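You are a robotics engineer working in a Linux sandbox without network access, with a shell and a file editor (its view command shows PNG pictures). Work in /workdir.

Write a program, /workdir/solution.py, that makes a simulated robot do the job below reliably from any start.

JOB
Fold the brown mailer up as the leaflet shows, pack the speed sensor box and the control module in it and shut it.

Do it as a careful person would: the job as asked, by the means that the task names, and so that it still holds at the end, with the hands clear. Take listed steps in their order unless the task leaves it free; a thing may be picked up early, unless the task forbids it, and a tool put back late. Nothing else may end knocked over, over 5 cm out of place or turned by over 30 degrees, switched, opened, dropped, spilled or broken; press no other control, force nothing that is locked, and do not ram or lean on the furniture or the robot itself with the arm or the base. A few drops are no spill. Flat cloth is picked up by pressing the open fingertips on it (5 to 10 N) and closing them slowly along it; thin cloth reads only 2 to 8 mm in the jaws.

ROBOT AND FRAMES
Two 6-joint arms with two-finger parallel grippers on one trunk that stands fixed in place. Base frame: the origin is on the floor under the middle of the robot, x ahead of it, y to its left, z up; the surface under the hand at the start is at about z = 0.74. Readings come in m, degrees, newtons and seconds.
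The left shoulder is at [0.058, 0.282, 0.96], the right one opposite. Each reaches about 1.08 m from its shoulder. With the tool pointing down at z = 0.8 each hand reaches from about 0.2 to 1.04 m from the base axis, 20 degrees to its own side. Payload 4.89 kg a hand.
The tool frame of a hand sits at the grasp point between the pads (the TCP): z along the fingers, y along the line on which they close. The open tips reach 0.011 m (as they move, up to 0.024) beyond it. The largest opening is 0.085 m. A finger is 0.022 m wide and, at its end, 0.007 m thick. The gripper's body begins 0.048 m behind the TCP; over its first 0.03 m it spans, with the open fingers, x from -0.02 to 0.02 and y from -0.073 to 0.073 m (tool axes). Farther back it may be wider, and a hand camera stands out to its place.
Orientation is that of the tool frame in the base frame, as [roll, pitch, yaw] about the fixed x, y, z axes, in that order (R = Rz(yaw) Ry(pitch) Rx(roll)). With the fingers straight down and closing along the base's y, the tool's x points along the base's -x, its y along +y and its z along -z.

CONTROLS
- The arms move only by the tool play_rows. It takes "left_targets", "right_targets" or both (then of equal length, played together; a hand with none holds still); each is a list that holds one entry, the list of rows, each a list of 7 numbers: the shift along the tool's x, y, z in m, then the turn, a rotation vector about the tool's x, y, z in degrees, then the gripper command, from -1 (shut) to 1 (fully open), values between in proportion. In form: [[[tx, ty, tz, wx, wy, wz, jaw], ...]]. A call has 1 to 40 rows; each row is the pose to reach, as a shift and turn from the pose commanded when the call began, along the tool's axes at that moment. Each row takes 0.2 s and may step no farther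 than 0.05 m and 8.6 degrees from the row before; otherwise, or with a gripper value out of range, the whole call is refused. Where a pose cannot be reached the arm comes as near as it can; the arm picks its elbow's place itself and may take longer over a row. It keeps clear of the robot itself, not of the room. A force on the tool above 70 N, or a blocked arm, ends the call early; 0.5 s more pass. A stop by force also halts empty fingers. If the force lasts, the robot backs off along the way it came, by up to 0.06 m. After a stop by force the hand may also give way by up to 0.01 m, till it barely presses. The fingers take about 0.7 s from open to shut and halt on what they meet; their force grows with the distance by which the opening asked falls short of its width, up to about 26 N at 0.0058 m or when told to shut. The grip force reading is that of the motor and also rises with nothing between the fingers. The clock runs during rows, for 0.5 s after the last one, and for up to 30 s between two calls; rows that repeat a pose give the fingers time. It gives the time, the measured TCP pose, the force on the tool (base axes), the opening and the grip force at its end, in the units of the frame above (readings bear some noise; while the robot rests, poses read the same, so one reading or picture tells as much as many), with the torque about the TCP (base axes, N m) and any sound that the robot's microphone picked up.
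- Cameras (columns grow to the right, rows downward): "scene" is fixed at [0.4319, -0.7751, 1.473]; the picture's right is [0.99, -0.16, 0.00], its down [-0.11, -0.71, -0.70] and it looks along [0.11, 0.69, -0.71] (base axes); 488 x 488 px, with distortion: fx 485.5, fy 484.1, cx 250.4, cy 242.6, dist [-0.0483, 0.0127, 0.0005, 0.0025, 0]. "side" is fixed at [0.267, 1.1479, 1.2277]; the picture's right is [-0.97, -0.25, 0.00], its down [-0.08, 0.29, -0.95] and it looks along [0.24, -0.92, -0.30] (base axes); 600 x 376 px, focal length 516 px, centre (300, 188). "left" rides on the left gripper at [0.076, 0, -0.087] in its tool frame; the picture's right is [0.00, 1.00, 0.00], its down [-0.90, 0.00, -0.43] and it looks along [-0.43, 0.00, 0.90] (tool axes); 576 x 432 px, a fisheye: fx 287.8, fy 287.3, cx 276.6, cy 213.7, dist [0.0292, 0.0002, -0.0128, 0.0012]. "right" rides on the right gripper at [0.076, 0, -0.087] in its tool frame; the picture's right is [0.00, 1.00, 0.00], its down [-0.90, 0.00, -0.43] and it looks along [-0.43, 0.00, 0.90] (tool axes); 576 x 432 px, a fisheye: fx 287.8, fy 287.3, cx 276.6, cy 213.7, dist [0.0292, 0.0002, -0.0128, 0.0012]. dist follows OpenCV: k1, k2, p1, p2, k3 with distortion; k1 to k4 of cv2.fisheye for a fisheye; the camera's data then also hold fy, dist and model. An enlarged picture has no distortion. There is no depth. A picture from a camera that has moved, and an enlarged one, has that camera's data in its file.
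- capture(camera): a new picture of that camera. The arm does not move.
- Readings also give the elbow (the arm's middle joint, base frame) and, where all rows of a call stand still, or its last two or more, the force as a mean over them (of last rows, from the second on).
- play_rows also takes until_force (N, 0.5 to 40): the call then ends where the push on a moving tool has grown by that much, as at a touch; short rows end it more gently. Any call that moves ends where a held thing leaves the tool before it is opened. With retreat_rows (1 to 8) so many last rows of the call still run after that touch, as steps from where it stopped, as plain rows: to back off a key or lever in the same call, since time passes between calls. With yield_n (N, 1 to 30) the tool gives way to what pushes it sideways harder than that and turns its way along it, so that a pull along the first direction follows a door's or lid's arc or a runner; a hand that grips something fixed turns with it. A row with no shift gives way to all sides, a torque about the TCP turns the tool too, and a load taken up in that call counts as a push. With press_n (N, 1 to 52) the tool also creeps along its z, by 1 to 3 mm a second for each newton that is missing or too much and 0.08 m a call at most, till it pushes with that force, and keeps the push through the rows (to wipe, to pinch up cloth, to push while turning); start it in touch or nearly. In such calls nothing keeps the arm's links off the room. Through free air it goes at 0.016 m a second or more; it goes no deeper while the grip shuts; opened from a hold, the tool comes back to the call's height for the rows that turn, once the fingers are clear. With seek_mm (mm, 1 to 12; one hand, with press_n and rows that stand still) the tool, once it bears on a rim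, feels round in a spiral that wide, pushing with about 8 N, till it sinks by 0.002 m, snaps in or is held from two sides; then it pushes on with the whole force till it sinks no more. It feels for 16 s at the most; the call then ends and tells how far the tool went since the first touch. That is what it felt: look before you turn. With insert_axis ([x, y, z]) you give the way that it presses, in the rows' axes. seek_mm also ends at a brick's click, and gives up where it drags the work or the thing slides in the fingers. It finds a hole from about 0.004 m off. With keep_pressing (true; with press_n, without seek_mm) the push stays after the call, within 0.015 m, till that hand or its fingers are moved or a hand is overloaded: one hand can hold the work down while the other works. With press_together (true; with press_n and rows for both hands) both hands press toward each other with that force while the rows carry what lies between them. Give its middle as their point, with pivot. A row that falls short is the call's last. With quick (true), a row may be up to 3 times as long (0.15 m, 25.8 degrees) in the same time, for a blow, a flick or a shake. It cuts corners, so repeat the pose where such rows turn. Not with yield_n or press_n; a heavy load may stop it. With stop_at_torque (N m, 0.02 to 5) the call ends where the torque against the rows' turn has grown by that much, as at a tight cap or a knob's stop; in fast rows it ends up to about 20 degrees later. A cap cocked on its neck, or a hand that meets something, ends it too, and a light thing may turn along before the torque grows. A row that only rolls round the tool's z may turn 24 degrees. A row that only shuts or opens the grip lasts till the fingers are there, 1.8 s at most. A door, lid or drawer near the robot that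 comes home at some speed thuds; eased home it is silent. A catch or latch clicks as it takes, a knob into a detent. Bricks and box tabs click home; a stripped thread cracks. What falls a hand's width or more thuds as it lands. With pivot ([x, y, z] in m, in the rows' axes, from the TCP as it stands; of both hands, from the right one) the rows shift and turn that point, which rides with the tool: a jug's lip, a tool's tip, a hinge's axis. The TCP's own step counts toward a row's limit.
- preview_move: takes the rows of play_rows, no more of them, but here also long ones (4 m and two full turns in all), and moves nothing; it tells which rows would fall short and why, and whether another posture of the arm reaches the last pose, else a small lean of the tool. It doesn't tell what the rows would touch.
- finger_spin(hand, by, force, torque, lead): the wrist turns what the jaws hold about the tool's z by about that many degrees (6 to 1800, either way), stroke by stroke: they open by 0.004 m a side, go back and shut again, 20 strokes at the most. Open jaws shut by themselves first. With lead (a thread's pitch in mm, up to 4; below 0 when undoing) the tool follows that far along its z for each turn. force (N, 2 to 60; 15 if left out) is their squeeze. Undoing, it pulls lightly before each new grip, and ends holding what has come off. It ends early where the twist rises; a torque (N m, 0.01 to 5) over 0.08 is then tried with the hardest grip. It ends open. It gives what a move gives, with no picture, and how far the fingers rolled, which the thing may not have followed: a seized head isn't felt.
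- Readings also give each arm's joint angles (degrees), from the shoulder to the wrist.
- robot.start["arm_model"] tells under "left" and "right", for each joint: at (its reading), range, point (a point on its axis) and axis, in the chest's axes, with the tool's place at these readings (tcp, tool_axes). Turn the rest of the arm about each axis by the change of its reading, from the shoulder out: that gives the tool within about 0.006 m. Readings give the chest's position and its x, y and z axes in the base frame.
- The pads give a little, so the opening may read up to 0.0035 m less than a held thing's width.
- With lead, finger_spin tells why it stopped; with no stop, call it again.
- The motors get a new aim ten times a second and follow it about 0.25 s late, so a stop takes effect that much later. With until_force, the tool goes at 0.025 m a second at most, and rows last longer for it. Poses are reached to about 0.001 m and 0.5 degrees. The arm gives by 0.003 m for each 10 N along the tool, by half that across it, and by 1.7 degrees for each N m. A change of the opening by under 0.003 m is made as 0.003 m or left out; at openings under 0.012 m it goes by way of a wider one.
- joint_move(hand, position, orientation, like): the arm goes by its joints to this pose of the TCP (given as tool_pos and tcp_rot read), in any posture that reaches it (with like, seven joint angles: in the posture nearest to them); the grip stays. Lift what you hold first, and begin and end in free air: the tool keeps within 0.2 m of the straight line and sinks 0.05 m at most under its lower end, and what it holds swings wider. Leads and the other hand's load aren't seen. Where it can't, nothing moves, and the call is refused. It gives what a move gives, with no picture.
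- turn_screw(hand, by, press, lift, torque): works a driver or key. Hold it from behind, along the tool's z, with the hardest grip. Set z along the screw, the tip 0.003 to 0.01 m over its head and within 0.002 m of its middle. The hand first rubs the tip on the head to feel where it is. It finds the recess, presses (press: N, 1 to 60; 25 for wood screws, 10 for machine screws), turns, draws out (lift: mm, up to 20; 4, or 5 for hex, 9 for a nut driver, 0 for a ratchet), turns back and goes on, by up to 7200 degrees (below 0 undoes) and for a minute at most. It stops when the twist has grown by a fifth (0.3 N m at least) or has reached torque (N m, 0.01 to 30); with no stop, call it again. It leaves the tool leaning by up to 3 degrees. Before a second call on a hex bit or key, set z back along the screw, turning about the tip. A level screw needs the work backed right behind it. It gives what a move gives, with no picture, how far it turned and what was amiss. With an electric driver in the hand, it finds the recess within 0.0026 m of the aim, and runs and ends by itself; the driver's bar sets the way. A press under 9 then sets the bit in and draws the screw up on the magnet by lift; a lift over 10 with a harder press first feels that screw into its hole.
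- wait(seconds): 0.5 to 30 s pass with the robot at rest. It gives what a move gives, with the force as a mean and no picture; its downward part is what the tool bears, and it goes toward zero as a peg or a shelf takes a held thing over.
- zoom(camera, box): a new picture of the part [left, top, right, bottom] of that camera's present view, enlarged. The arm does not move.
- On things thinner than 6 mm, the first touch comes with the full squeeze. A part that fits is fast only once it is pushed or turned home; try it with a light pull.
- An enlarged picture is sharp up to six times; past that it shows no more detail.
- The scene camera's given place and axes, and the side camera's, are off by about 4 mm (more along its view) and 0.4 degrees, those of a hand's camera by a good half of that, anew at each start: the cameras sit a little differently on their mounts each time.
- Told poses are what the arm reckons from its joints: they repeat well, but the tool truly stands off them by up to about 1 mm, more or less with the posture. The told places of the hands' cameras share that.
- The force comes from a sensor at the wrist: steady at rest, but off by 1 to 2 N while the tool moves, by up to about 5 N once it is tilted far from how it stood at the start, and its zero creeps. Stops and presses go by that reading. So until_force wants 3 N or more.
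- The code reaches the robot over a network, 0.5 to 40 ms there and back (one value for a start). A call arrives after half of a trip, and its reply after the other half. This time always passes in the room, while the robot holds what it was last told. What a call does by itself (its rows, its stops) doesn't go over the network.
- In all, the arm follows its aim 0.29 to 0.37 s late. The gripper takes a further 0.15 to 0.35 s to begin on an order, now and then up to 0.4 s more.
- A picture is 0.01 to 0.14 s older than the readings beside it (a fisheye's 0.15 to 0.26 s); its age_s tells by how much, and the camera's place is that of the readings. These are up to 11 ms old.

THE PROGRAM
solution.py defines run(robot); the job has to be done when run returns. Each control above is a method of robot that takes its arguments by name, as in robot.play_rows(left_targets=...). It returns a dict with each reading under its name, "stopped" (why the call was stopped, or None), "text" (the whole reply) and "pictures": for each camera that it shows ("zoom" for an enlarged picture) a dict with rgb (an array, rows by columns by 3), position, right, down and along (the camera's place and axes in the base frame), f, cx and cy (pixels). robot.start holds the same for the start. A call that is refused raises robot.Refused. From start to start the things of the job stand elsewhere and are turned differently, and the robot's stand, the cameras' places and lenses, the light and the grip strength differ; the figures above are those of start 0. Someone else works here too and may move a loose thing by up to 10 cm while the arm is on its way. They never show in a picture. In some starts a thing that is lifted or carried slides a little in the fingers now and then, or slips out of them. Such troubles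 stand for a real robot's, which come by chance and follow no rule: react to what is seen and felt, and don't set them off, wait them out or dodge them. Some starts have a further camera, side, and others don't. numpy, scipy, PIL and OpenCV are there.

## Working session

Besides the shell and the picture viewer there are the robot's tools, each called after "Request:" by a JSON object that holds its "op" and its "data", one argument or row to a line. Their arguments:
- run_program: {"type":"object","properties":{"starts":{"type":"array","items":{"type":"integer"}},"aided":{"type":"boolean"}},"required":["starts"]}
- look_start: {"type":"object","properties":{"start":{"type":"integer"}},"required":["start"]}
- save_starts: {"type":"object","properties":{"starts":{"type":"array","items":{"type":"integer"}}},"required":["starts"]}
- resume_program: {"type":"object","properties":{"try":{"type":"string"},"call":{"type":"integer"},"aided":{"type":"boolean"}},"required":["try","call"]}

Start 0 reads:
t: 0.0
left_tool_pos: [0.6179, 0.2771, 1.0127]
left_tcp_rot: [-180.0, 0.0, 180.0]
left_wrist_force: [0.0, 0.0, 0.0]
left_ft_torque: [0.0, 0.0, 0.0]
left_gripper_width: 0.0851
left_gripper_force: 0.2
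left_joint angles: [0.9, 11.9, 0.0, 96.1, 108.0, 90.0, 0.9]
left_elbow: [0.147, 0.4121, 1.376]
right_tool_pos: [0.575, -0.3372, 1.0735]
right_tcp_rot: [180.0, 0.0, -180.0]
right_wrist_force: [0.0, 0.0, 0.0]
right_ft_torque: [0.0, 0.0, 0.0]
right_gripper_width: 0.0851
right_gripper_force: 0.0
right_joint angles: [-5.7, 2.5, 0.0, 97.7, 100.2, 90.0, -5.7]
right_elbow: [0.079, -0.415, 1.3852]
chest position: [-0.0, 0.0, 0.9601]
chest axes: [[1.0, -0.0004, 0.0], [0.0004, 1.0, 0.0], [0.0, 0.0, 1.0]]
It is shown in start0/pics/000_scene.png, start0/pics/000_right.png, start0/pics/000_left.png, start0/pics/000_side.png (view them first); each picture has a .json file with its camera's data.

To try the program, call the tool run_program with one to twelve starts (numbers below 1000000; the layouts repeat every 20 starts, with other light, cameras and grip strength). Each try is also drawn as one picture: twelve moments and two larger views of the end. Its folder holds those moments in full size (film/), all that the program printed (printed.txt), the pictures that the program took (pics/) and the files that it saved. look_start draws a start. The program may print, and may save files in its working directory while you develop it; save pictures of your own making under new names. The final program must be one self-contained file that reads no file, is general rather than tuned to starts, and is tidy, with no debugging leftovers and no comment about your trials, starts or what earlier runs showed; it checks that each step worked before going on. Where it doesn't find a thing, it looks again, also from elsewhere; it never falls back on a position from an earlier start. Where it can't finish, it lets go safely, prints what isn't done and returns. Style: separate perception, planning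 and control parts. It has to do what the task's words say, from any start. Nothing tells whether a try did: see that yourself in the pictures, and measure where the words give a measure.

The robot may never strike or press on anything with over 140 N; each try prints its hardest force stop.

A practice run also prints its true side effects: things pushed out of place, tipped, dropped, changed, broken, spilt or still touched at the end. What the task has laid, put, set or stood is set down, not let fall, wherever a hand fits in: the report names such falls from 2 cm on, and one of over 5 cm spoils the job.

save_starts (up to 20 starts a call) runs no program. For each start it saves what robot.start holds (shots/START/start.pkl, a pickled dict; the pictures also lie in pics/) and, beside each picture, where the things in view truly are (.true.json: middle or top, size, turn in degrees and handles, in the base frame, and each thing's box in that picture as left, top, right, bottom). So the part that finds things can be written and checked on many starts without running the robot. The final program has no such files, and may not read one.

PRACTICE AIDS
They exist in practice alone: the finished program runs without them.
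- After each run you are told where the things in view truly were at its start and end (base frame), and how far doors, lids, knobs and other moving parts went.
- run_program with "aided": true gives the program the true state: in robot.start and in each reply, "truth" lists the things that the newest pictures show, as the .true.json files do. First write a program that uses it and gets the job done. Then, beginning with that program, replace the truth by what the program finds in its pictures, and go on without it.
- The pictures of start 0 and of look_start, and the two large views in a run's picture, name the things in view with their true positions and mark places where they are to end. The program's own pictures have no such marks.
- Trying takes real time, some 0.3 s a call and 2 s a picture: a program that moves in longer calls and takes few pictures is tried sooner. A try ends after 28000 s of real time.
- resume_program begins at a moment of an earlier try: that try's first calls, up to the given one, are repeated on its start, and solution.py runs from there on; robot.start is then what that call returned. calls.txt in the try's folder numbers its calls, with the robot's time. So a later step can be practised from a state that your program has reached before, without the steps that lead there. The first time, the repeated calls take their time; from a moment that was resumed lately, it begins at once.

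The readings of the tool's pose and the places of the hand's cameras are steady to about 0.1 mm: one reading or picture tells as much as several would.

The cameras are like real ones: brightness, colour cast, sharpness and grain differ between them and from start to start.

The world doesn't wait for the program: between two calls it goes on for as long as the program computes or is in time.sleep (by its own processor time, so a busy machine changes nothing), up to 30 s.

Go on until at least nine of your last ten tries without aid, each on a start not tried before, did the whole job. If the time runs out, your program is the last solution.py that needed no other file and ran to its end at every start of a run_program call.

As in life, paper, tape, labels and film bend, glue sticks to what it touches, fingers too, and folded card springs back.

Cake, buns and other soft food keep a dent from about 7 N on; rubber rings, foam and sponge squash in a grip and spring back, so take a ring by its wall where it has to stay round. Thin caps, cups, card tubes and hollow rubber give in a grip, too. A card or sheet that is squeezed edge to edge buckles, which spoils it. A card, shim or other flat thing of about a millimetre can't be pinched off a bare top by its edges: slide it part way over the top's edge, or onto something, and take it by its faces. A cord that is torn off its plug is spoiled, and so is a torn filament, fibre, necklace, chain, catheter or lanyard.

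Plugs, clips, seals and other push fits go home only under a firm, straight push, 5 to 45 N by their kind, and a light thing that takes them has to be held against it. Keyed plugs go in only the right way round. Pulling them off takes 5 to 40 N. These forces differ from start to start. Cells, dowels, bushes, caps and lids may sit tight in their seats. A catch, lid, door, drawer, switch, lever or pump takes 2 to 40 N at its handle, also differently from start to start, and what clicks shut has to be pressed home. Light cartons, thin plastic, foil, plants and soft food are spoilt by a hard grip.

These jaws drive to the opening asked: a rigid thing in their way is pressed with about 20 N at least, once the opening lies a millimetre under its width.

```bash
cd /workdir; ls -laR . | head -50; nproc; free -g; python3 -c "import numpy, scipy, cv2, PIL; print(numpy.__version__, scipy.__version__, cv2.__version__, PIL.__version__)"
```

```text
.:
total 16
drwxr-xr-x  4 agent agent 4096 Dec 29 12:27 .
drwxr-xr-x 22 root  root  4096 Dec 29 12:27 ..
drwxr-xr-x  2 agent agent 4096 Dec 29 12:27 pics
drwxr-xr-x  3 agent agent 4096 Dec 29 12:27 start0

./pics:
total 8
drwxr-xr-x 2 agent agent 4096 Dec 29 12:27 .
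drwxr-xr-x 4 agent agent 4096 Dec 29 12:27 ..

./start0:
total 12
drwxr-xr-x 3 agent agent 4096 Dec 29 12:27 .
drwxr-xr-x 4 agent agent 4096 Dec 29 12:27 ..
drwxr-xr-x 2 agent agent 4096 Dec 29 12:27 pics

./start0/pics:
total 1360
drwxr-xr-x 2 agent agent   4096 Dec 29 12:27 .
drwxr-xr-x 3 agent agent   4096 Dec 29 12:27 ..
-rw-r--r-- 1 agent agent    272 Jan  1  1970 000_left.json
-rw-r--r-- 1 agent agent 342430 Jan  1  1970 000_left.png
-rw-r--r-- 1 agent agent    273 Jan  1  1970 000_right.json
-rw-r--r-- 1 agent agent 344899 Jan  1  1970 000_right.png
-rw-r--r-- 1 agent agent    276 Jan  1  1970 000_scene.json
-rw-r--r-- 1 agent agent 326138 Jan  1  1970 000_scene.png
-rw-r--r-- 1 agent agent    197 Jan  1  1970 000_side.json
-rw-r--r-- 1 agent agent 347665 Jan  1  1970 000_side.png
2
               total        used        free      shared  buff/cache   available
Mem:               3           0           3           0           0           3
Swap:              0           0           0
2.3.5 1.16.1 4.12.0 12.3.0
```

View /workdir/start0/pics/000_scene.png

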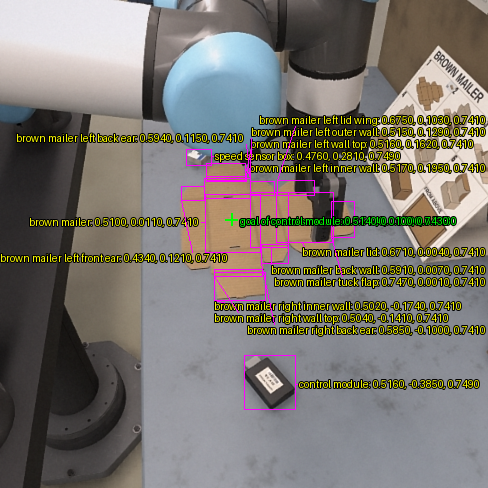

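View /workdir/start0/pics/000_right.png

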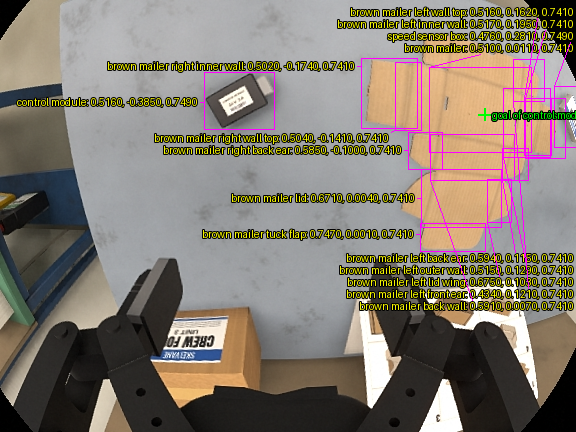

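View /workdir/start0/pics/000_left.png

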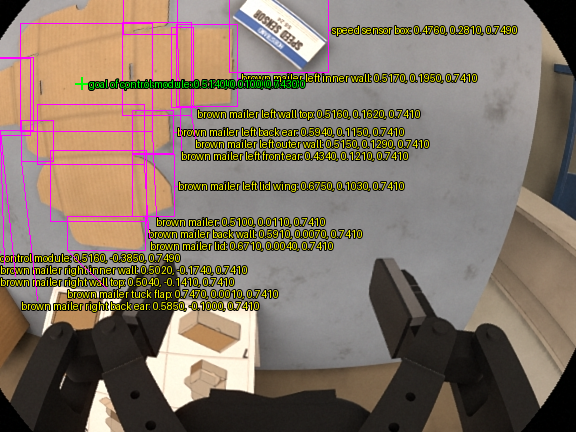

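View /workdir/start0/pics/000_side.png

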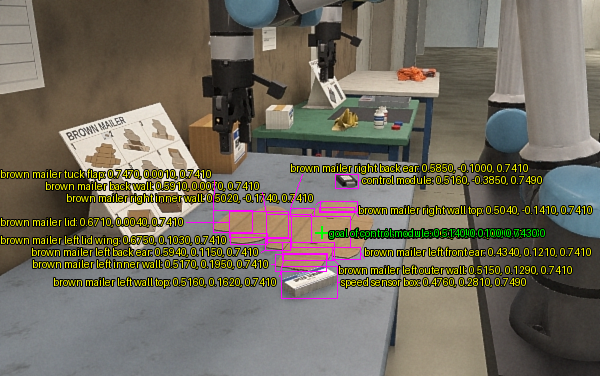

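Request:
{"op": "save_starts", "data": {
  "starts": [0,1,2,3,4,5,6,7,8,9,10,11,12,13,14,15,16,17,18,19]
}}

```text
shots/0: start.pkl, pics/000_scene.true.json, pics/000_right.true.json, pics/000_left.true.json, pics/000_side.true.json
shots/1: start.pkl, pics/000_scene.true.json, pics/000_right.true.json, pics/000_left.true.json, pics/000_side.true.json
shots/2: start.pkl, pics/000_scene.true.json, pics/000_right.true.json, pics/000_left.true.json, pics/000_side.true.json
shots/3: start.pkl, pics/000_scene.true.json, pics/000_right.true.json, pics/000_left.true.json, pics/000_side.true.json
shots/4: start.pkl, pics/000_scene.true.json, pics/000_right.true.json, pics/000_left.true.json, pics/000_side.true.json
shots/5: start.pkl, pics/000_scene.true.json, pics/000_right.true.json, pics/000_left.true.json, pics/000_side.true.json
shots/6: start.pkl, pics/000_scene.true.json, pics/000_right.true.json, pics/000_left.true.json, pics/000_side.true.json
shots/7: start.pkl, pics/000_scene.true.json, pics/000_right.true.json, pics/000_left.true.json, pics/000_side.true.json
shots/8: start.pkl, pics/000_scene.true.json, pics/000_right.true.json, pics/000_left.true.json, pics/000_side.true.json
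shots/9: start.pkl, pics/000_scene.true.json, pics/000_right.true.json, pics/000_left.true.json, pics/000_side.true.json
shots/10: start.pkl, pics/000_scene.true.json, pics/000_right.true.json, pics/000_left.true.json, pics/000_side.true.json
shots/11: start.pkl, pics/000_scene.true.json, pics/000_right.true.json, pics/000_left.true.json, pics/000_side.true.json
shots/12: start.pkl, pics/000_scene.true.json, pics/000_right.true.json, pics/000_left.true.json, pics/000_side.true.json
shots/13: start.pkl, pics/000_scene.true.json, pics/000_right.true.json, pics/000_left.true.json, pics/000_side.true.json
shots/14: start.pkl, pics/000_scene.true.json, pics/000_right.true.json, pics/000_left.true.json, pics/000_side.true.json
shots/15: start.pkl, pics/000_scene.true.json, pics/000_right.true.json, pics/000_left.true.json, pics/000_side.true.json
shots/16: start.pkl, pics/000_scene.true.json, pics/000_right.true.json, pics/000_left.true.json, pics/000_side.true.json
shots/17: start.pkl, pics/000_scene.true.json, pics/000_right.true.json, pics/000_left.true.json, pics/000_side.true.json
shots/18: start.pkl, pics/000_scene.true.json, pics/000_right.true.json, pics/000_left.true.json, pics/000_side.true.json
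shots/19: start.pkl, pics/000_scene.true.json, pics/000_right.true.json, pics/000_left.true.json, pics/000_side.true.json
```

```bash
cd /workdir; ls -R shots | head -40; cat start0/pics/*.json; python3 --version
```

```text
shots:
0
1
10
11
12
13
14
15
16
17
18
19
2
3
4
5
6
7
8
9

shots/0:
pics
start.pkl

shots/0/pics:
000_left.json
000_left.png
000_left.true.json
000_right.json
000_right.png
000_right.true.json
000_scene.json
000_scene.png
000_scene.true.json
000_side.json
000_side.png
000_side.true.json

{"position": [0.5425, 0.2771, 1.1001], "right": [0.0001, 1.0, -0.0014], "down": [0.9026, 0.0005, 0.4306], "along": [0.4306, -0.0012, -0.9026], "f": 287.8, "cx": 276.6, "cy": 213.7, "fy": 287.3, "dist": [0.0292, 0.0002, -0.0128, 0.0012], "model": "fisheye", "age_s": 0.196}{"position": [0.4993, -0.3366, 1.1601], "right": [0.0008, 1.0, -0.0023], "down": [0.9022, 0.0003, 0.4313], "along": [0.4313, -0.0025, -0.9022], "f": 287.8, "cx": 276.6, "cy": 213.7, "fy": 287.3, "dist": [0.0292, 0.0002, -0.0128, 0.0012], "model": "fisheye", "age_s": 0.199}{"position": [0.4319, -0.7751, 1.473], "right": [0.9877, -0.1565, 0.0], "down": [-0.1117, -0.7051, -0.7003], "along": [0.1096, 0.6917, -0.7139], "f": 485.5, "cx": 250.4, "cy": 242.6, "fy": 484.1, "dist": [-0.0483, 0.0127, 0.0005, 0.0025, 0], "model": "radial", "age_s": 0.022}{"position": [0.267, 1.1479, 1.2277], "right": [-0.9671, -0.2544, 0.0], "down": [-0.077, 0.2927, -0.9531], "along": [0.2424, -0.9217, -0.3027], "f": 516.5, "cx": 300.0, "cy": 188.0, "age_s": 0.033}Python 3.13.15
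```

```bash
cd /workdir; cat shots/0/pics/000_scene.true.json; echo; python3 -c "
import pickle
s=pickle.load(open('shots/0/start.pkl','rb'))
for k,v in s.items():
    if k=='pictures':
        for c,p in v.items():
            print(c,{a:(b if a!='rgb' else b.shape) for a,b in p.items()})
    else: print(k,':',v)
"
```

```text
{"time_s": 0.0, "things": [{"name": "brown mailer", "centre": [0.51, 0.011, 0.741], "size": [0.176, 0.103, 0.003], "yaw": -92.0, "tilt": 0, "foot_top_z": [0.74, 0.743], "box": [205, 194, 260, 252]}, {"name": "speed sensor box", "centre": [0.476, 0.281, 0.749], "size": [0.1, 0.046, 0.018], "yaw": -130.0, "tilt": 0, "foot_top_z": [0.74, 0.758], "box": [186, 149, 211, 165]}, {"name": "brown mailer inside", "top": [0.514, 0.01, 0.743], "size": [0.132, 0.076], "yaw": -92.0}, {"name": "control module", "centre": [0.516, -0.385, 0.749], "size": [0.089, 0.05, 0.018], "yaw": 117.0, "tilt": 0, "foot_top_z": [0.74, 0.758], "box": [244, 355, 295, 409]}, {"name": "brown mailer left inner wall", "centre": [0.517, 0.195, 0.741], "handles": [[0.518, 0.217, 0.741]], "moves": "turns", "axis": [1.0, -0.04, 0.0], "pivot": [0.516, 0.166, 0.741], "now": -0.0, "shut_open": [90.0, 0.0], "box": [206, 163, 245, 180]}, {"name": "brown mailer left wall top", "centre": [0.516, 0.162, 0.741], "moves": "turns", "axis": [1.0, -0.04, 0.0], "pivot": [0.516, 0.159, 0.741], "now": -0.0, "shut_open": [90.0, 0.0], "box": [206, 176, 246, 181]}, {"name": "brown mailer left back ear", "centre": [0.594, 0.115, 0.741], "handles": [[0.591, 0.132, 0.741]], "moves": "turns", "axis": [1.0, -0.04, 0.0], "pivot": [0.595, 0.092, 0.741], "now": 0.0, "shut_open": [90.0, 0.0], "box": [250, 181, 274, 195]}, {"name": "brown mailer left outer wall", "centre": [0.515, 0.129, 0.741], "moves": "turns",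 "axis": [1.0, -0.04, 0.0], "pivot": [0.513, 0.099, 0.741], "now": -0.0, "shut_open": [90.0, 0.0], "box": [204, 178, 250, 198]}, {"name": "brown mailer left lid wing", "centre": [0.675, 0.103, 0.741], "handles": [[0.686, 0.123, 0.741]], "moves": "turns", "axis": [1.0, -0.04, 0.0], "pivot": [0.673, 0.081, 0.741], "now": 0.0, "shut_open": [90.0, 0.0], "box": [277, 180, 314, 195]}, {"name": "brown mailer left front ear", "centre": [0.434, 0.121, 0.741], "handles": [[0.439, 0.138, 0.741]], "moves": "turns", "axis": [1.0, -0.04, 0.0], "pivot": [0.431, 0.099, 0.741], "now": -0.0, "shut_open": [90.0, 0.0], "box": [181, 186, 204, 200]}, {"name": "brown mailer right inner wall", "centre": [0.502, -0.174, 0.741], "handles": [[0.501, -0.195, 0.741]], "moves": "turns", "axis": [-1.0, 0.04, 0.0], "pivot": [0.503, -0.144, 0.741], "now": -0.0, "shut_open": [90.0, 0.0], "box": [214, 272, 265, 300]}, {"name": "brown mailer back wall", "centre": [0.591, 0.007, 0.741], "moves": "turns", "axis": [-0.04, -1.0, 0.0], "pivot": [0.561, 0.008, 0.741], "now": -0.0, "shut_open": [90.0, 0.0], "box": [250, 192, 288, 247]}, {"name": "brown mailer lid", "centre": [0.671, 0.004, 0.741], "moves": "turns", "axis": [-0.04, -1.0, 0.0], "pivot": [0.621, 0.006, 0.741], "now": -0.0, "shut_open": [90.0, 0.0], "box": [276, 192, 333, 242]}, {"name": "brown mailer right wall top", "centre": [0.504, -0.141, 0.741], "moves": "turns", "axis": [-1.0, 0.04, 0.0], "pivot": [0.504, -0.138, 0.741], "now": -0.0, "shut_open": [90.0, 0.0], "box": [214, 269, 262, 276]}, {"name": "brown mailer tuck flap", "centre": [0.747, 0.001, 0.741], "handles": [[0.766, 0.0, 0.741]], "moves": "turns", "axis": [-0.04, -1.0, 0.0], "pivot": [0.721, 0.002, 0.741], "now": -0.0, "shut_open": [90.0, 0.0], "box": [331, 201, 354, 237]}, {"name": "brown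 mailer right back ear", "centre": [0.585, -0.1, 0.741], "handles": [[0.581, -0.117, 0.741]], "moves": "turns", "axis": [-1.0, 0.04, 0.0], "pivot": [0.588, -0.078, 0.741], "now": 0.0, "shut_open": [90.0, 0.0], "box": [261, 244, 288, 263]}]}
stopped : None
text : t: 0.0
left_tool_pos: [0.6179, 0.2771, 1.0127]
left_tcp_rot: [-180.0, 0.0, 180.0]
left_wrist_force: [0.0, 0.0, 0.0]
left_ft_torque: [0.0, 0.0, 0.0]
left_gripper_width: 0.0851
left_gripper_force: 0.2
left_joint angles: [0.9, 11.9, 0.0, 96.1, 108.0, 90.0, 0.9]
left_elbow: [0.147, 0.4121, 1.376]
right_tool_pos: [0.575, -0.3372, 1.0735]
right_tcp_rot: [180.0, 0.0, -180.0]
right_wrist_force: [0.0, 0.0, 0.0]
right_ft_torque: [0.0, 0.0, 0.0]
right_gripper_width: 0.0851
right_gripper_force: 0.0
right_joint angles: [-5.7, 2.5, 0.0, 97.7, 100.2, 90.0, -5.7]
right_elbow: [0.079, -0.415, 1.3852]
chest position: [-0.0, 0.0, 0.9601]
chest axes: [[1.0, -0.0004, 0.0], [0.0004, 1.0, 0.0], [0.0, 0.0, 1.0]]
t : 0.0
left_tool_pos : [0.6179, 0.2771, 1.0127]
left_tcp_rot : [-180.0, 0.0, 180.0]
left_wrist_force : [0.0, 0.0, 0.0]
left_ft_torque : [0.0, 0.0, 0.0]
left_gripper_width : 0.0851
left_gripper_force : 0.2
left_joint angles : [0.9, 11.9, 0.0, 96.1, 108.0, 90.0, 0.9]
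left_elbow : [0.147, 0.4121, 1.376]
right_tool_pos : [0.575, -0.3372, 1.0735]
right_tcp_rot : [180.0, 0.0, -180.0]
right_wrist_force : [0.0, 0.0, 0.0]
right_ft_torque : [0.0, 0.0, 0.0]
right_gripper_width : 0.0851
right_gripper_force : 0.0
right_joint angles : [-5.7, 2.5, 0.0, 97.7, 100.2, 90.0, -5.7]
right_elbow : [0.079, -0.415, 1.3852]
chest position : [-0.0, 0.0, 0.9601]
chest axes : [[1.0, -0.0004, 0.0], [0.0004, 1.0, 0.0], [0.0, 0.0, 1.0]]
scene {'position': array([ 0.4319, -0.7751,  1.473 ]), 'right': array([ 0.9877, -0.1565,  0.    ]), 'down': array([-0.1117, -0.7051, -0.7003]), 'along': array([ 0.1096,  0.6917, -0.7139]), 'f': 485.5, 'cx': 250.4, 'cy': 242.6, 'fy': 484.1, 'dist': array([-0.0483,  0.0127,  0.0005,  0.0025,  0.    ]), 'model': 'radial', 'age_s': 0.022, 'rgb': (488, 488, 3)}
right {'position': array([ 0.4993, -0.3366,  1.1601]), 'right': array([ 8.0e-04,  1.0e+00, -2.3e-03]), 'down': array([9.022e-01, 3.000e-04, 4.313e-01]), 'along': array([ 0.4313, -0.0025, -0.9022]), 'f': 287.8, 'cx': 276.6, 'cy': 213.7, 'fy': 287.3, 'dist': array([ 0.0292,  0.0002, -0.0128,  0.0012]), 'model': 'fisheye', 'age_s': 0.199, 'rgb': (432, 576, 3)}
left {'position': array([0.5425, 0.2771, 1.1001]), 'right': array([ 1.0e-04,  1.0e+00, -1.4e-03]), 'down': array([9.026e-01, 5.000e-04, 4.306e-01]), 'along': array([ 0.4306, -0.0012, -0.9026]), 'f': 287.8, 'cx': 276.6, 'cy': 213.7, 'fy': 287.3, 'dist': array([ 0.0292,  0.0002, -0.0128,  0.0012]), 'model': 'fisheye', 'age_s': 0.196, 'rgb': (432, 576, 3)}
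side {'position': array([0.267 , 1.1479, 1.2277]), 'right': array([-0.9671, -0.2544,  0.    ]), 'down': array([-0.077 ,  0.2927, -0.9531]), 'along': array([ 0.2424, -0.9217, -0.3027]), 'f': 516.5, 'cx': 300.0, 'cy': 188.0, 'age_s': 0.033, 'rgb': (376, 600, 3)}
arm_model : {'left': {'at': [0.91, 11.87, 0.0, 96.14, 107.97, 90.04, 0.95], 'range': [[-170.0, 170.0], [-95.0, 112.0], [0.0, 0.0], [2.0, 164.0], [-66.0, 273.0], [-170.0, 170.0], [-175.0, 175.0]], 'point': [[0.06, 0.42, 0.0], [0.0578, 0.282, 0.0], [0.0578, 0.282, 0.0], [0.1473, 0.4116, 0.4159], [0.52, 0.4057, 0.2947], [0.518, 0.2787, 0.2947], [0.6179, 0.2772, 0.1946]], 'axis': [[0.0, 0.0, -1.0], [0.0158, 0.9999, 0.0], [0.0, 0.0, 0.0], [0.0158, 0.9999, 0.0], [-0.0158, -0.9999, 0.0], [0.9999, -0.0158, -0.0007], [0.0007, -0.0007, 1.0]], 'slides': [False, False, False, False, False, False, False], 'tcp': [0.6178, 0.2773, 0.0526], 'tool_axes': [[-1.0, -0.0007, 0.0007], [-0.0007, 1.0, 0.0007], [-0.0007, 0.0007, -1.0]]}, 'right': {'at': [-5.74, 2.49, 0.0, 97.67, 100.17, 90.01, -5.72], 'range': [[-170.0, 170.0], [-95.0, 112.0], [0.0, 0.0], [2.0, 164.0], [-66.0, 273.0], [-170.0, 170.0], [-175.0, 175.0]], 'point': [[0.06, -0.42, 0.0], [0.0738, -0.2827, 0.0], [0.0738, -0.2827, 0.0], [0.0791, -0.4149, 0.4246], [0.463, -0.4535, 0.3554], [0.4757, -0.3271, 0.3554], [0.5752, -0.3372, 0.2554]], 'axis': [[0.0, 0.0, 1.0], [0.1001, 0.995, 0.0], [0.0, 0.0, 0.0], [0.1001, 0.995, 0.0], [-0.1001, -0.995, 0.0], [-0.995, 0.1001, 0.0], [0.0, -0.0002, -1.0]], 'slides': [False, False, False, False, False, False, False], 'tcp': [0.5752, -0.3372, 0.1134], 'tool_axes': [[-1.0, 0.0004, 0.0], [0.0004, 1.0, -0.0002], [0.0, -0.0002, -1.0]]}}
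```

```bash
cd /workdir; mkdir -p v; python3 -c "
import cv2,numpy as np
for cam in ['scene']:
  for b in range(2):
    ims=[cv2.resize(cv2.imread(f'shots/{i}/pics/000_{cam}.png'),(400,400),interpolation=cv2.INTER_AREA) for i in range(b*10,b*10+10)]
    ims+= [ims[0]*0]*2
    cv2.imwrite(f'v/{cam}{b}.png',np.vstack([np.hstack(ims[r*4:r*4+4]) for r in range(3)]))
"; python3 -c "
import cv2
for i in range(20): print(i,[cv2.imread(f'shots/{i}/pics/000_{c}.png').shape for c in ['scene','side','left','right']])
"
```

```text
0 [(488, 488, 3), (376, 600, 3), (432, 576, 3), (432, 576, 3)]
1 [(488, 488, 3), (376, 600, 3), (432, 576, 3), (432, 576, 3)]
2 [(488, 488, 3), (376, 600, 3), (432, 576, 3), (432, 576, 3)]
3 [(488, 488, 3), (376, 600, 3), (432, 576, 3), (432, 576, 3)]
4 [(488, 488, 3), (376, 600, 3), (432, 576, 3), (432, 576, 3)]
5 [(488, 488, 3), (376, 600, 3), (432, 576, 3), (432, 576, 3)]
6 [(488, 488, 3), (376, 600, 3), (432, 576, 3), (432, 576, 3)]
7 [(488, 488, 3), (376, 600, 3), (432, 576, 3), (432, 576, 3)]
8 [(488, 488, 3), (376, 600, 3), (432, 576, 3), (432, 576, 3)]
9 [(488, 488, 3), (376, 600, 3), (432, 576, 3), (432, 576, 3)]
10 [(488, 488, 3), (376, 600, 3), (432, 576, 3), (432, 576, 3)]
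11 [(488, 488, 3), (376, 600, 3), (432, 576, 3), (432, 576, 3)]
12 [(488, 488, 3), (376, 600, 3), (432, 576, 3), (432, 576, 3)]
13 [(488, 488, 3), (376, 600, 3), (432, 576, 3), (432, 576, 3)]
14 [(488, 488, 3), (376, 600, 3), (432, 576, 3), (432, 576, 3)]
15 [(488, 488, 3), (376, 600, 3), (432, 576, 3), (432, 576, 3)]
16 [(488, 488, 3), (376, 600, 3), (432, 576, 3), (432, 576, 3)]
17 [(488, 488, 3), (376, 600, 3), (432, 576, 3), (432, 576, 3)]
18 [(488, 488, 3), (376, 600, 3), (432, 576, 3), (432, 576, 3)]
19 [(488, 488, 3), (376, 600, 3), (432, 576, 3), (432, 576, 3)]
```

View /workdir/v/scene0.png

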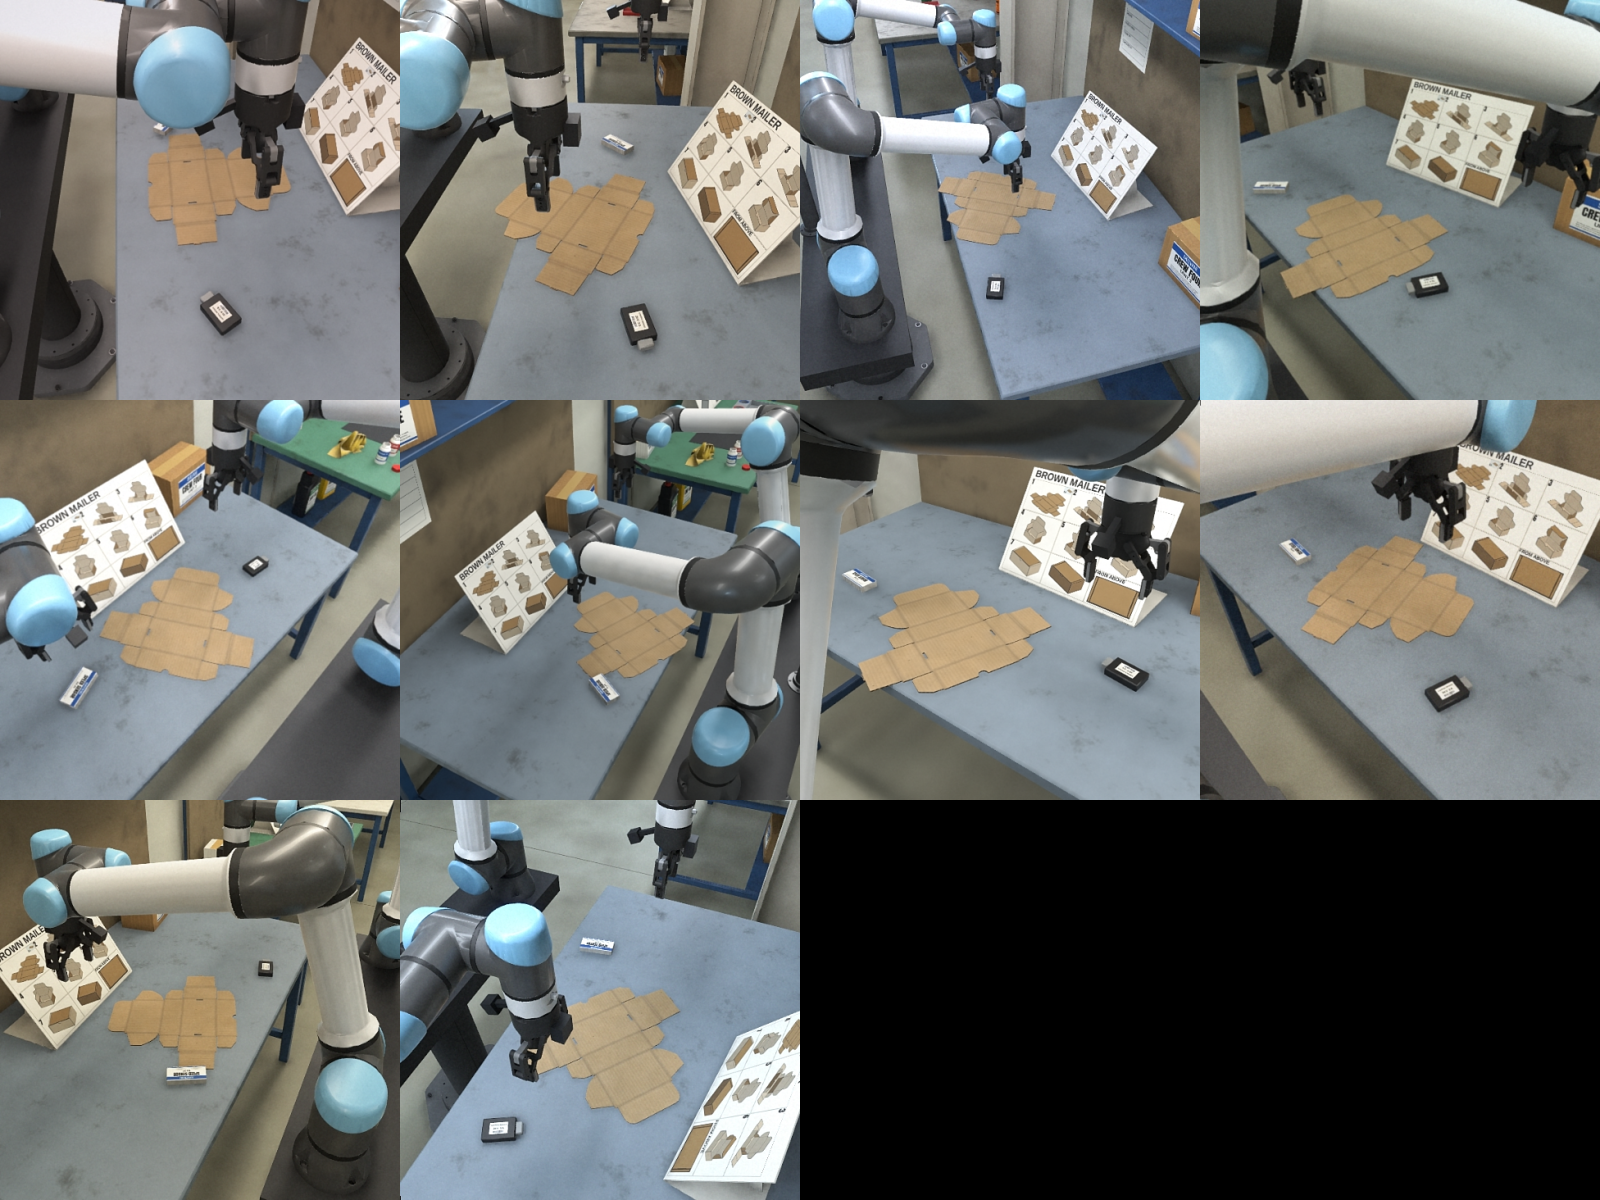

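```bash
cd /workdir; cat > tr.py <<'E'
import json,glob
def truth(i):
    d={}
    for f in sorted(glob.glob(f'shots/{i}/pics/*.true.json')):
        for t in json.load(open(f))['things']:
            d[t['name'].replace('brown mailer ','')]=t
    return d
E
python3 -c "
from tr import *
import pickle
for i in range(20):
    d=truth(i)
    s=pickle.load(open(f'shots/{i}/start.pkl','rb'))
    print(i,len(d),[ (d[k].get('centre'),d[k].get('size'),d[k]['yaw']) if k in d else None for k in ['brown mailer','speed sensor box','control module']], d['inside']['size'])
names=set()
for i in range(20): names|=set(truth(i))
print(sorted(names))
"
```

```text
0 16 [([0.51, 0.011, 0.741], [0.176, 0.103, 0.003], -92.0), ([0.476, 0.281, 0.749], [0.1, 0.046, 0.018], -130.0), ([0.516, -0.385, 0.749], [0.089, 0.05, 0.018], 117.0)] [0.132, 0.076]
1 16 [([0.597, 0.066, 0.741], [0.176, 0.103, 0.003], 69.0), ([0.629, 0.432, 0.749], [0.1, 0.046, 0.018], 139.0), ([0.696, -0.218, 0.749], [0.089, 0.05, 0.018], -72.0)] [0.132, 0.076]
2 16 [([0.551, 0.082, 0.741], [0.176, 0.103, 0.003], 150.0), ([0.615, 0.394, 0.749], [0.1, 0.046, 0.018], 89.0), ([0.435, -0.354, 0.749], [0.089, 0.05, 0.018], 71.0)] [0.132, 0.076]
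3 16 [([0.479, -0.133, 0.741], [0.176, 0.103, 0.003], -9.0), ([0.424, 0.299, 0.749], [0.1, 0.046, 0.018], 138.0), ([0.499, -0.314, 0.749], [0.089, 0.05, 0.018], 153.0)] [0.132, 0.076]
4 16 [([0.524, -0.084, 0.741], [0.176, 0.103, 0.003], -150.0), ([0.597, 0.191, 0.749], [0.1, 0.046, 0.018], 110.0), ([0.527, -0.456, 0.749], [0.089, 0.05, 0.018], -96.0)] [0.132, 0.076]
5 16 [([0.429, 0.009, 0.741], [0.176, 0.103, 0.003], -116.0), ([0.436, 0.241, 0.749], [0.1, 0.046, 0.018], -30.0), ([0.611, -0.333, 0.749], [0.089, 0.05, 0.018], -122.0)] [0.132, 0.076]
6 16 [([0.637, -0.007, 0.741], [0.176, 0.103, 0.003], -25.0), ([0.683, 0.387, 0.749], [0.1, 0.046, 0.018], -98.0), ([0.752, -0.339, 0.749], [0.089, 0.05, 0.018], 81.0)] [0.132, 0.076]
7 16 [([0.623, 0.028, 0.741], [0.176, 0.103, 0.003], -163.0), ([0.555, 0.264, 0.749], [0.1, 0.046, 0.018], -94.0), ([0.524, -0.341, 0.749], [0.089, 0.05, 0.018], -13.0)] [0.132, 0.076]
8 16 [([0.519, 0.062, 0.741], [0.176, 0.103, 0.003], -67.0), ([0.444, 0.295, 0.749], [0.1, 0.046, 0.018], 28.0), ([0.417, -0.267, 0.749], [0.089, 0.05, 0.018], -73.0)] [0.132, 0.076]
9 16 [([0.55, 0.042, 0.741], [0.176, 0.103, 0.003], -129.0), ([0.412, 0.322, 0.749], [0.1, 0.046, 0.018], -169.0), ([0.455, -0.3, 0.749], [0.089, 0.05, 0.018], 27.0)] [0.132, 0.076]
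10 16 [([0.49, -0.031, 0.741], [0.176, 0.103, 0.003], -115.0), ([0.45, 0.228, 0.749], [0.1, 0.046, 0.018], -75.0), ([0.402, -0.289, 0.749], [0.089, 0.05, 0.018], -38.0)] [0.132, 0.076]
11 16 [([0.4, 0.029, 0.741], [0.176, 0.103, 0.003], 143.0), ([0.449, 0.4, 0.749], [0.1, 0.046, 0.018], 177.0), ([0.39, -0.314, 0.749], [0.089, 0.05, 0.018], -175.0)] [0.132, 0.076]
12 16 [([0.504, 0.015, 0.741], [0.176, 0.103, 0.003], 37.0), ([0.523, 0.305, 0.749], [0.1, 0.046, 0.018], -62.0), ([0.434, -0.23, 0.749], [0.089, 0.05, 0.018], 99.0)] [0.132, 0.076]
13 16 [([0.589, 0.038, 0.741], [0.176, 0.103, 0.003], -163.0), ([0.514, 0.411, 0.749], [0.1, 0.046, 0.018], -72.0), ([0.567, -0.241, 0.749], [0.089, 0.05, 0.018], -47.0)] [0.132, 0.076]
14 16 [([0.483, -0.047, 0.741], [0.176, 0.103, 0.003], 1.0), ([0.44, 0.324, 0.749], [0.1, 0.046, 0.018], 142.0), ([0.497, -0.255, 0.749], [0.089, 0.05, 0.018], 48.0)] [0.132, 0.076]
15 16 [([0.585, 0.058, 0.741], [0.176, 0.103, 0.003], -135.0), ([0.565, 0.294, 0.749], [0.1, 0.046, 0.018], -162.0), ([0.488, -0.354, 0.749], [0.089, 0.05, 0.018], 166.0)] [0.132, 0.076]
16 16 [([0.574, -0.046, 0.741], [0.176, 0.103, 0.003], 50.0), ([0.57, 0.24, 0.749], [0.1, 0.046, 0.018], 31.0), ([0.63, -0.322, 0.749], [0.089, 0.05, 0.018], 115.0)] [0.132, 0.076]
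17 16 [([0.665, 0.01, 0.741], [0.176, 0.103, 0.003], 59.0), ([0.668, 0.228, 0.749], [0.1, 0.046, 0.018], -56.0), ([0.639, -0.448, 0.749], [0.089, 0.05, 0.018], 168.0)] [0.132, 0.076]
18 16 [([0.6, 0.026, 0.741], [0.176, 0.103, 0.003], 56.0), ([0.706, 0.351, 0.749], [0.1, 0.046, 0.018], -49.0), ([0.483, -0.299, 0.749], [0.089, 0.05, 0.018], 88.0)] [0.132, 0.076]
19 16 [([0.712, 0.092, 0.741], [0.176, 0.103, 0.003], 36.0), ([0.584, 0.477, 0.749], [0.1, 0.046, 0.018], -84.0), ([0.69, -0.211, 0.749], [0.089, 0.05, 0.018], -147.0)] [0.132, 0.076]
['back wall', 'brown mailer', 'control module', 'crew four box', 'front wall', 'inside', 'leaflet', 'left back ear', 'left front ear', 'left inner wall', 'left lid wing', 'left outer wall', 'left wall top', 'lid', 'right back ear', 'right front ear', 'right inner wall', 'right lid wing', 'right outer wall', 'right wall top', 'speed sensor box', 'tuck flap']
```

```bash
cd /workdir; python3 -c "
from tr import *
import pickle
for i in range(20):
    d=truth(i)
    print(i,{k:(d[k].get('centre'),d[k].get('size'),d[k].get('yaw'),d[k].get('tilt')) for k in ['leaflet','crew four box'] if k in d})
d={}
for i in [0,8,14]:
  d=truth(i)
  for k,v in d.items(): print(k,{a:b for a,b in v.items() if a not in('name','box')})
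"
cat > solution.py <<'E'
import numpy as np, cv2
def run(robot):
    print([a for a in dir(robot) if not a.startswith('_')])
    r=robot.zoom(camera='scene',box=[220,75,450,305])
    print(r['text'])
    print({k:v for k,v in r['pictures']['zoom'].items() if k!='rgb'}, r['pictures']['zoom']['rgb'].shape)
    r=robot.zoom(camera='scene',box=[230,110,330,210])
    r=robot.zoom(camera='scene',box=[300,120,400,220])
    r=robot.zoom(camera='scene',box=[230,160,330,260])
    r=robot.zoom(camera='scene',box=[300,170,400,270])
    r=robot.zoom(camera='scene',box=[80,200,330,400])
    print(robot.start.get('truth'))
E
```

```text
0 {}
1 {}
2 {}
3 {'crew four box': ([0.99, -0.5, 0.82], [0.24, 0.14, 0.16], -82.0, 0)}
4 {}
5 {'leaflet': ([0.869, 0.042, 0.873], [0.42, 0.193, 0.265], -92.0, 0), 'crew four box': ([0.99, -0.55, 0.82], [0.24, 0.14, 0.16], -82.0, 0)}
6 {}
7 {}
8 {'leaflet': ([0.919, 0.15, 0.873], [0.42, 0.193, 0.265], -88.0, 0)}
9 {}
10 {'leaflet': ([0.89, 0.04, 0.873], [0.42, 0.193, 0.265], -89.0, 0), 'crew four box': ([0.94, -0.55, 0.82], [0.24, 0.14, 0.16], -82.0, 0)}
11 {'leaflet': ([0.808, 0.071, 0.873], [0.42, 0.193, 0.265], -77.0, 0)}
12 {'leaflet': ([0.937, 0.033, 0.873], [0.42, 0.193, 0.265], -79.0, 0)}
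13 {}
14 {}
15 {}
16 {}
17 {}
18 {}
19 {}
brown mailer {'centre': [0.51, 0.011, 0.741], 'size': [0.176, 0.103, 0.003], 'yaw': -92.0, 'tilt': 0, 'foot_top_z': [0.74, 0.743]}
speed sensor box {'centre': [0.476, 0.281, 0.749], 'size': [0.1, 0.046, 0.018], 'yaw': -130.0, 'tilt': 0, 'foot_top_z': [0.74, 0.758]}
inside {'top': [0.514, 0.01, 0.743], 'size': [0.132, 0.076], 'yaw': -92.0}
control module {'centre': [0.516, -0.385, 0.749], 'size': [0.089, 0.05, 0.018], 'yaw': 117.0, 'tilt': 0, 'foot_top_z': [0.74, 0.758]}
left inner wall {'centre': [0.517, 0.195, 0.741], 'handles': [[0.518, 0.217, 0.741]], 'moves': 'turns', 'axis': [1.0, -0.04, 0.0], 'pivot': [0.516, 0.166, 0.741], 'now': -0.0, 'shut_open': [90.0, 0.0]}
left wall top {'centre': [0.516, 0.162, 0.741], 'moves': 'turns', 'axis': [1.0, -0.04, 0.0], 'pivot': [0.516, 0.159, 0.741], 'now': -0.0, 'shut_open': [90.0, 0.0]}
left back ear {'centre': [0.594, 0.115, 0.741], 'handles': [[0.591, 0.132, 0.741]], 'moves': 'turns', 'axis': [1.0, -0.04, 0.0], 'pivot': [0.595, 0.092, 0.741], 'now': 0.0, 'shut_open': [90.0, 0.0]}
left outer wall {'centre': [0.515, 0.129, 0.741], 'moves': 'turns', 'axis': [1.0, -0.04, 0.0], 'pivot': [0.513, 0.099, 0.741], 'now': -0.0, 'shut_open': [90.0, 0.0]}
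left lid wing {'centre': [0.675, 0.103, 0.741], 'handles': [[0.686, 0.123, 0.741]], 'moves': 'turns', 'axis': [1.0, -0.04, 0.0], 'pivot': [0.673, 0.081, 0.741], 'now': 0.0, 'shut_open': [90.0, 0.0]}
left front ear {'centre': [0.434, 0.121, 0.741], 'handles': [[0.439, 0.138, 0.741]], 'moves': 'turns', 'axis': [1.0, -0.04, 0.0], 'pivot': [0.431, 0.099, 0.741], 'now': -0.0, 'shut_open': [90.0, 0.0]}
right inner wall {'centre': [0.502, -0.174, 0.741], 'handles': [[0.501, -0.195, 0.741]], 'moves': 'turns', 'axis': [-1.0, 0.04, 0.0], 'pivot': [0.503, -0.144, 0.741], 'now': -0.0, 'shut_open': [90.0, 0.0]}
back wall {'centre': [0.591, 0.007, 0.741], 'moves': 'turns', 'axis': [-0.04, -1.0, 0.0], 'pivot': [0.561, 0.008, 0.741], 'now': -0.0, 'shut_open': [90.0, 0.0]}
lid {'centre': [0.671, 0.004, 0.741], 'moves': 'turns', 'axis': [-0.04, -1.0, 0.0], 'pivot': [0.621, 0.006, 0.741], 'now': -0.0, 'shut_open': [90.0, 0.0]}
right wall top {'centre': [0.504, -0.141, 0.741], 'moves': 'turns', 'axis': [-1.0, 0.04, 0.0], 'pivot': [0.504, -0.138, 0.741], 'now': -0.0, 'shut_open': [90.0, 0.0]}
tuck flap {'centre': [0.747, 0.001, 0.741], 'handles': [[0.766, 0.0, 0.741]], 'moves': 'turns', 'axis': [-0.04, -1.0, 0.0], 'pivot': [0.721, 0.002, 0.741], 'now': -0.0, 'shut_open': [90.0, 0.0]}
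right back ear {'centre': [0.585, -0.1, 0.741], 'handles': [[0.581, -0.117, 0.741]], 'moves': 'turns', 'axis': [-1.0, 0.04, 0.0], 'pivot': [0.588, -0.078, 0.741], 'now': 0.0, 'shut_open': [90.0, 0.0]}
brown mailer {'centre': [0.519, 0.062, 0.741], 'size': [0.176, 0.103, 0.003], 'yaw': -67.0, 'tilt': 0, 'foot_top_z': [0.74, 0.743]}
speed sensor box {'centre': [0.444, 0.295, 0.749], 'size': [0.1, 0.046, 0.018], 'yaw': 28.0, 'tilt': 0, 'foot_top_z': [0.74, 0.758]}
inside {'top': [0.523, 0.064, 0.743], 'size': [0.132, 0.076], 'yaw': -67.0}
control module {'centre': [0.417, -0.267, 0.749], 'size': [0.089, 0.05, 0.018], 'yaw': -73.0, 'tilt': 0, 'foot_top_z': [0.74, 0.758]}
right inner wall {'centre': [0.592, -0.107, 0.741], 'handles': [[0.6, -0.127, 0.741]], 'moves': 'turns', 'axis': [-0.92, -0.39, 0.0], 'pivot': [0.58, -0.08, 0.741], 'now': -0.0, 'shut_open': [90.0, 0.0]}
left lid wing {'centre': [0.628, 0.217, 0.741], 'handles': [[0.629, 0.24, 0.741]], 'moves': 'turns', 'axis': [0.92, 0.39, 0.0], 'pivot': [0.635, 0.196, 0.741], 'now': 0.0, 'shut_open': [90.0, 0.0]}
right wall top {'centre': [0.579, -0.077, 0.741], 'moves': 'turns', 'axis': [-0.92, -0.39, 0.0], 'pivot': [0.577, -0.074, 0.741], 'now': -0.0, 'shut_open': [90.0, 0.0]}
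right front ear {'centre': [0.488, -0.068, 0.741], 'handles': [[0.498, -0.082, 0.741]], 'moves': 'turns', 'axis': [-0.92, -0.39, 0.0], 'pivot': [0.477, -0.048, 0.741], 'now': -0.0, 'shut_open': [90.0, 0.0]}
right outer wall {'centre': [0.566, -0.047, 0.741], 'moves': 'turns', 'axis': [-0.92, -0.39, 0.0], 'pivot': [0.554, -0.019, 0.741], 'now': -0.0, 'shut_open': [90.0, 0.0]}
tuck flap {'centre': [0.737, 0.156, 0.741], 'handles': [[0.754, 0.163, 0.741]], 'moves': 'turns', 'axis': [0.39, -0.92, 0.0], 'pivot': [0.713, 0.145, 0.741], 'now': -0.0, 'shut_open': [90.0, 0.0]}
leaflet {'centre': [0.919, 0.15, 0.873], 'size': [0.42, 0.193, 0.265], 'yaw': -88.0, 'tilt': 0, 'foot_top_z': [0.74, 1.005]}
left back ear {'centre': [0.55, 0.192, 0.741], 'handles': [[0.54, 0.207, 0.741]], 'moves': 'turns', 'axis': [0.92, 0.39, 0.0], 'pivot': [0.561, 0.173, 0.741], 'now': 0.0, 'shut_open': [90.0, 0.0]}
lid {'centre': [0.667, 0.126, 0.741], 'moves': 'turns', 'axis': [0.39, -0.92, 0.0], 'pivot': [0.621, 0.106, 0.741], 'now': -0.0, 'shut_open': [90.0, 0.0]}
right back ear {'centre': [0.635, -0.005, 0.741], 'handles': [[0.638, -0.022, 0.741]], 'moves': 'turns', 'axis': [-0.92, -0.39, 0.0], 'pivot': [0.628, 0.017, 0.741], 'now': 0.0, 'shut_open': [90.0, 0.0]}
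front wall {'centre': [0.444, 0.03, 0.741], 'moves': 'turns', 'axis': [-0.39, 0.92, 0.0], 'pivot': [0.472, 0.042, 0.741], 'now': 0.0, 'shut_open': [90.0, 0.0]}
back wall {'centre': [0.594, 0.094, 0.741], 'moves': 'turns', 'axis': [0.39, -0.92, 0.0], 'pivot': [0.566, 0.082, 0.741], 'now': -0.0, 'shut_open': [90.0, 0.0]}
brown mailer {'centre': [0.483, -0.047, 0.741], 'size': [0.176, 0.103, 0.003], 'yaw': 1.0, 'tilt': 0, 'foot_top_z': [0.74, 0.743]}
speed sensor box {'centre': [0.44, 0.324, 0.749], 'size': [0.1, 0.046, 0.018], 'yaw': 142.0, 'tilt': 0, 'foot_top_z': [0.74, 0.758]}
inside {'top': [0.483, -0.043, 0.743], 'size': [0.132, 0.076], 'yaw': 1.0}
control module {'centre': [0.497, -0.255, 0.749], 'size': [0.089, 0.05, 0.018], 'yaw': 48.0, 'tilt': 0, 'foot_top_z': [0.74, 0.758]}
tuck flap {'centre': [0.479, 0.19, 0.741], 'handles': [[0.479, 0.209, 0.741]], 'moves': 'turns', 'axis': [1.0, 0.02, 0.0], 'pivot': [0.48, 0.164, 0.741], 'now': -0.0, 'shut_open': [90.0, 0.0]}
lid {'centre': [0.48, 0.114, 0.741], 'moves': 'turns', 'axis': [1.0, 0.02, 0.0], 'pivot': [0.481, 0.064, 0.741], 'now': -0.0, 'shut_open': [90.0, 0.0]}
front wall {'centre': [0.484, -0.129, 0.741], 'moves': 'turns', 'axis': [-1.0, -0.02, 0.0], 'pivot': [0.484, -0.099, 0.741], 'now': 0.0, 'shut_open': [90.0, 0.0]}
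right lid wing {'centre': [0.579, 0.116, 0.741], 'handles': [[0.6, 0.126, 0.741]], 'moves': 'turns', 'axis': [0.02, -1.0, 0.0], 'pivot': [0.557, 0.114, 0.741], 'now': 0.0, 'shut_open': [90.0, 0.0]}
right front ear {'centre': [0.592, -0.126, 0.741], 'handles': [[0.609, -0.122, 0.741]], 'moves': 'turns', 'axis': [0.02, -1.0, 0.0], 'pivot': [0.569, -0.128, 0.741], 'now': -0.0, 'shut_open': [90.0, 0.0]}
left lid wing {'centre': [0.382, 0.112, 0.741], 'handles': [[0.36, 0.122, 0.741]], 'moves': 'turns', 'axis': [-0.02, 1.0, 0.0], 'pivot': [0.403, 0.111, 0.741], 'now': 0.0, 'shut_open': [90.0, 0.0]}
left front ear {'centre': [0.377, -0.129, 0.741], 'handles': [[0.36, -0.126, 0.741]], 'moves': 'turns', 'axis': [-0.02, 1.0, 0.0], 'pivot': [0.4, -0.131, 0.741], 'now': -0.0, 'shut_open': [90.0, 0.0]}
back wall {'centre': [0.482, 0.034, 0.741], 'moves': 'turns', 'axis': [1.0, 0.02, 0.0], 'pivot': [0.482, 0.004, 0.741], 'now': -0.0, 'shut_open': [90.0, 0.0]}
right back ear {'centre': [0.589, 0.034, 0.741], 'handles': [[0.606, 0.031, 0.741]], 'moves': 'turns', 'axis': [0.02, -1.0, 0.0], 'pivot': [0.567, 0.036, 0.741], 'now': 0.0, 'shut_open': [90.0, 0.0]}
right outer wall {'centre': [0.602, -0.045, 0.741], 'moves': 'turns', 'axis': [0.02, -1.0, 0.0], 'pivot': [0.571, -0.046, 0.741], 'now': -0.0, 'shut_open': [90.0, 0.0]}
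right wall top {'centre': [0.635, -0.045, 0.741], 'moves': 'turns', 'axis': [0.02, -1.0, 0.0], 'pivot': [0.631, -0.045, 0.741], 'now': -0.0, 'shut_open': [90.0, 0.0]}
left back ear {'centre': [0.374, 0.031, 0.741], 'handles': [[0.357, 0.027, 0.741]], 'moves': 'turns', 'axis': [-0.02, 1.0, 0.0], 'pivot': [0.397, 0.033, 0.741], 'now': 0.0, 'shut_open': [90.0, 0.0]}
```

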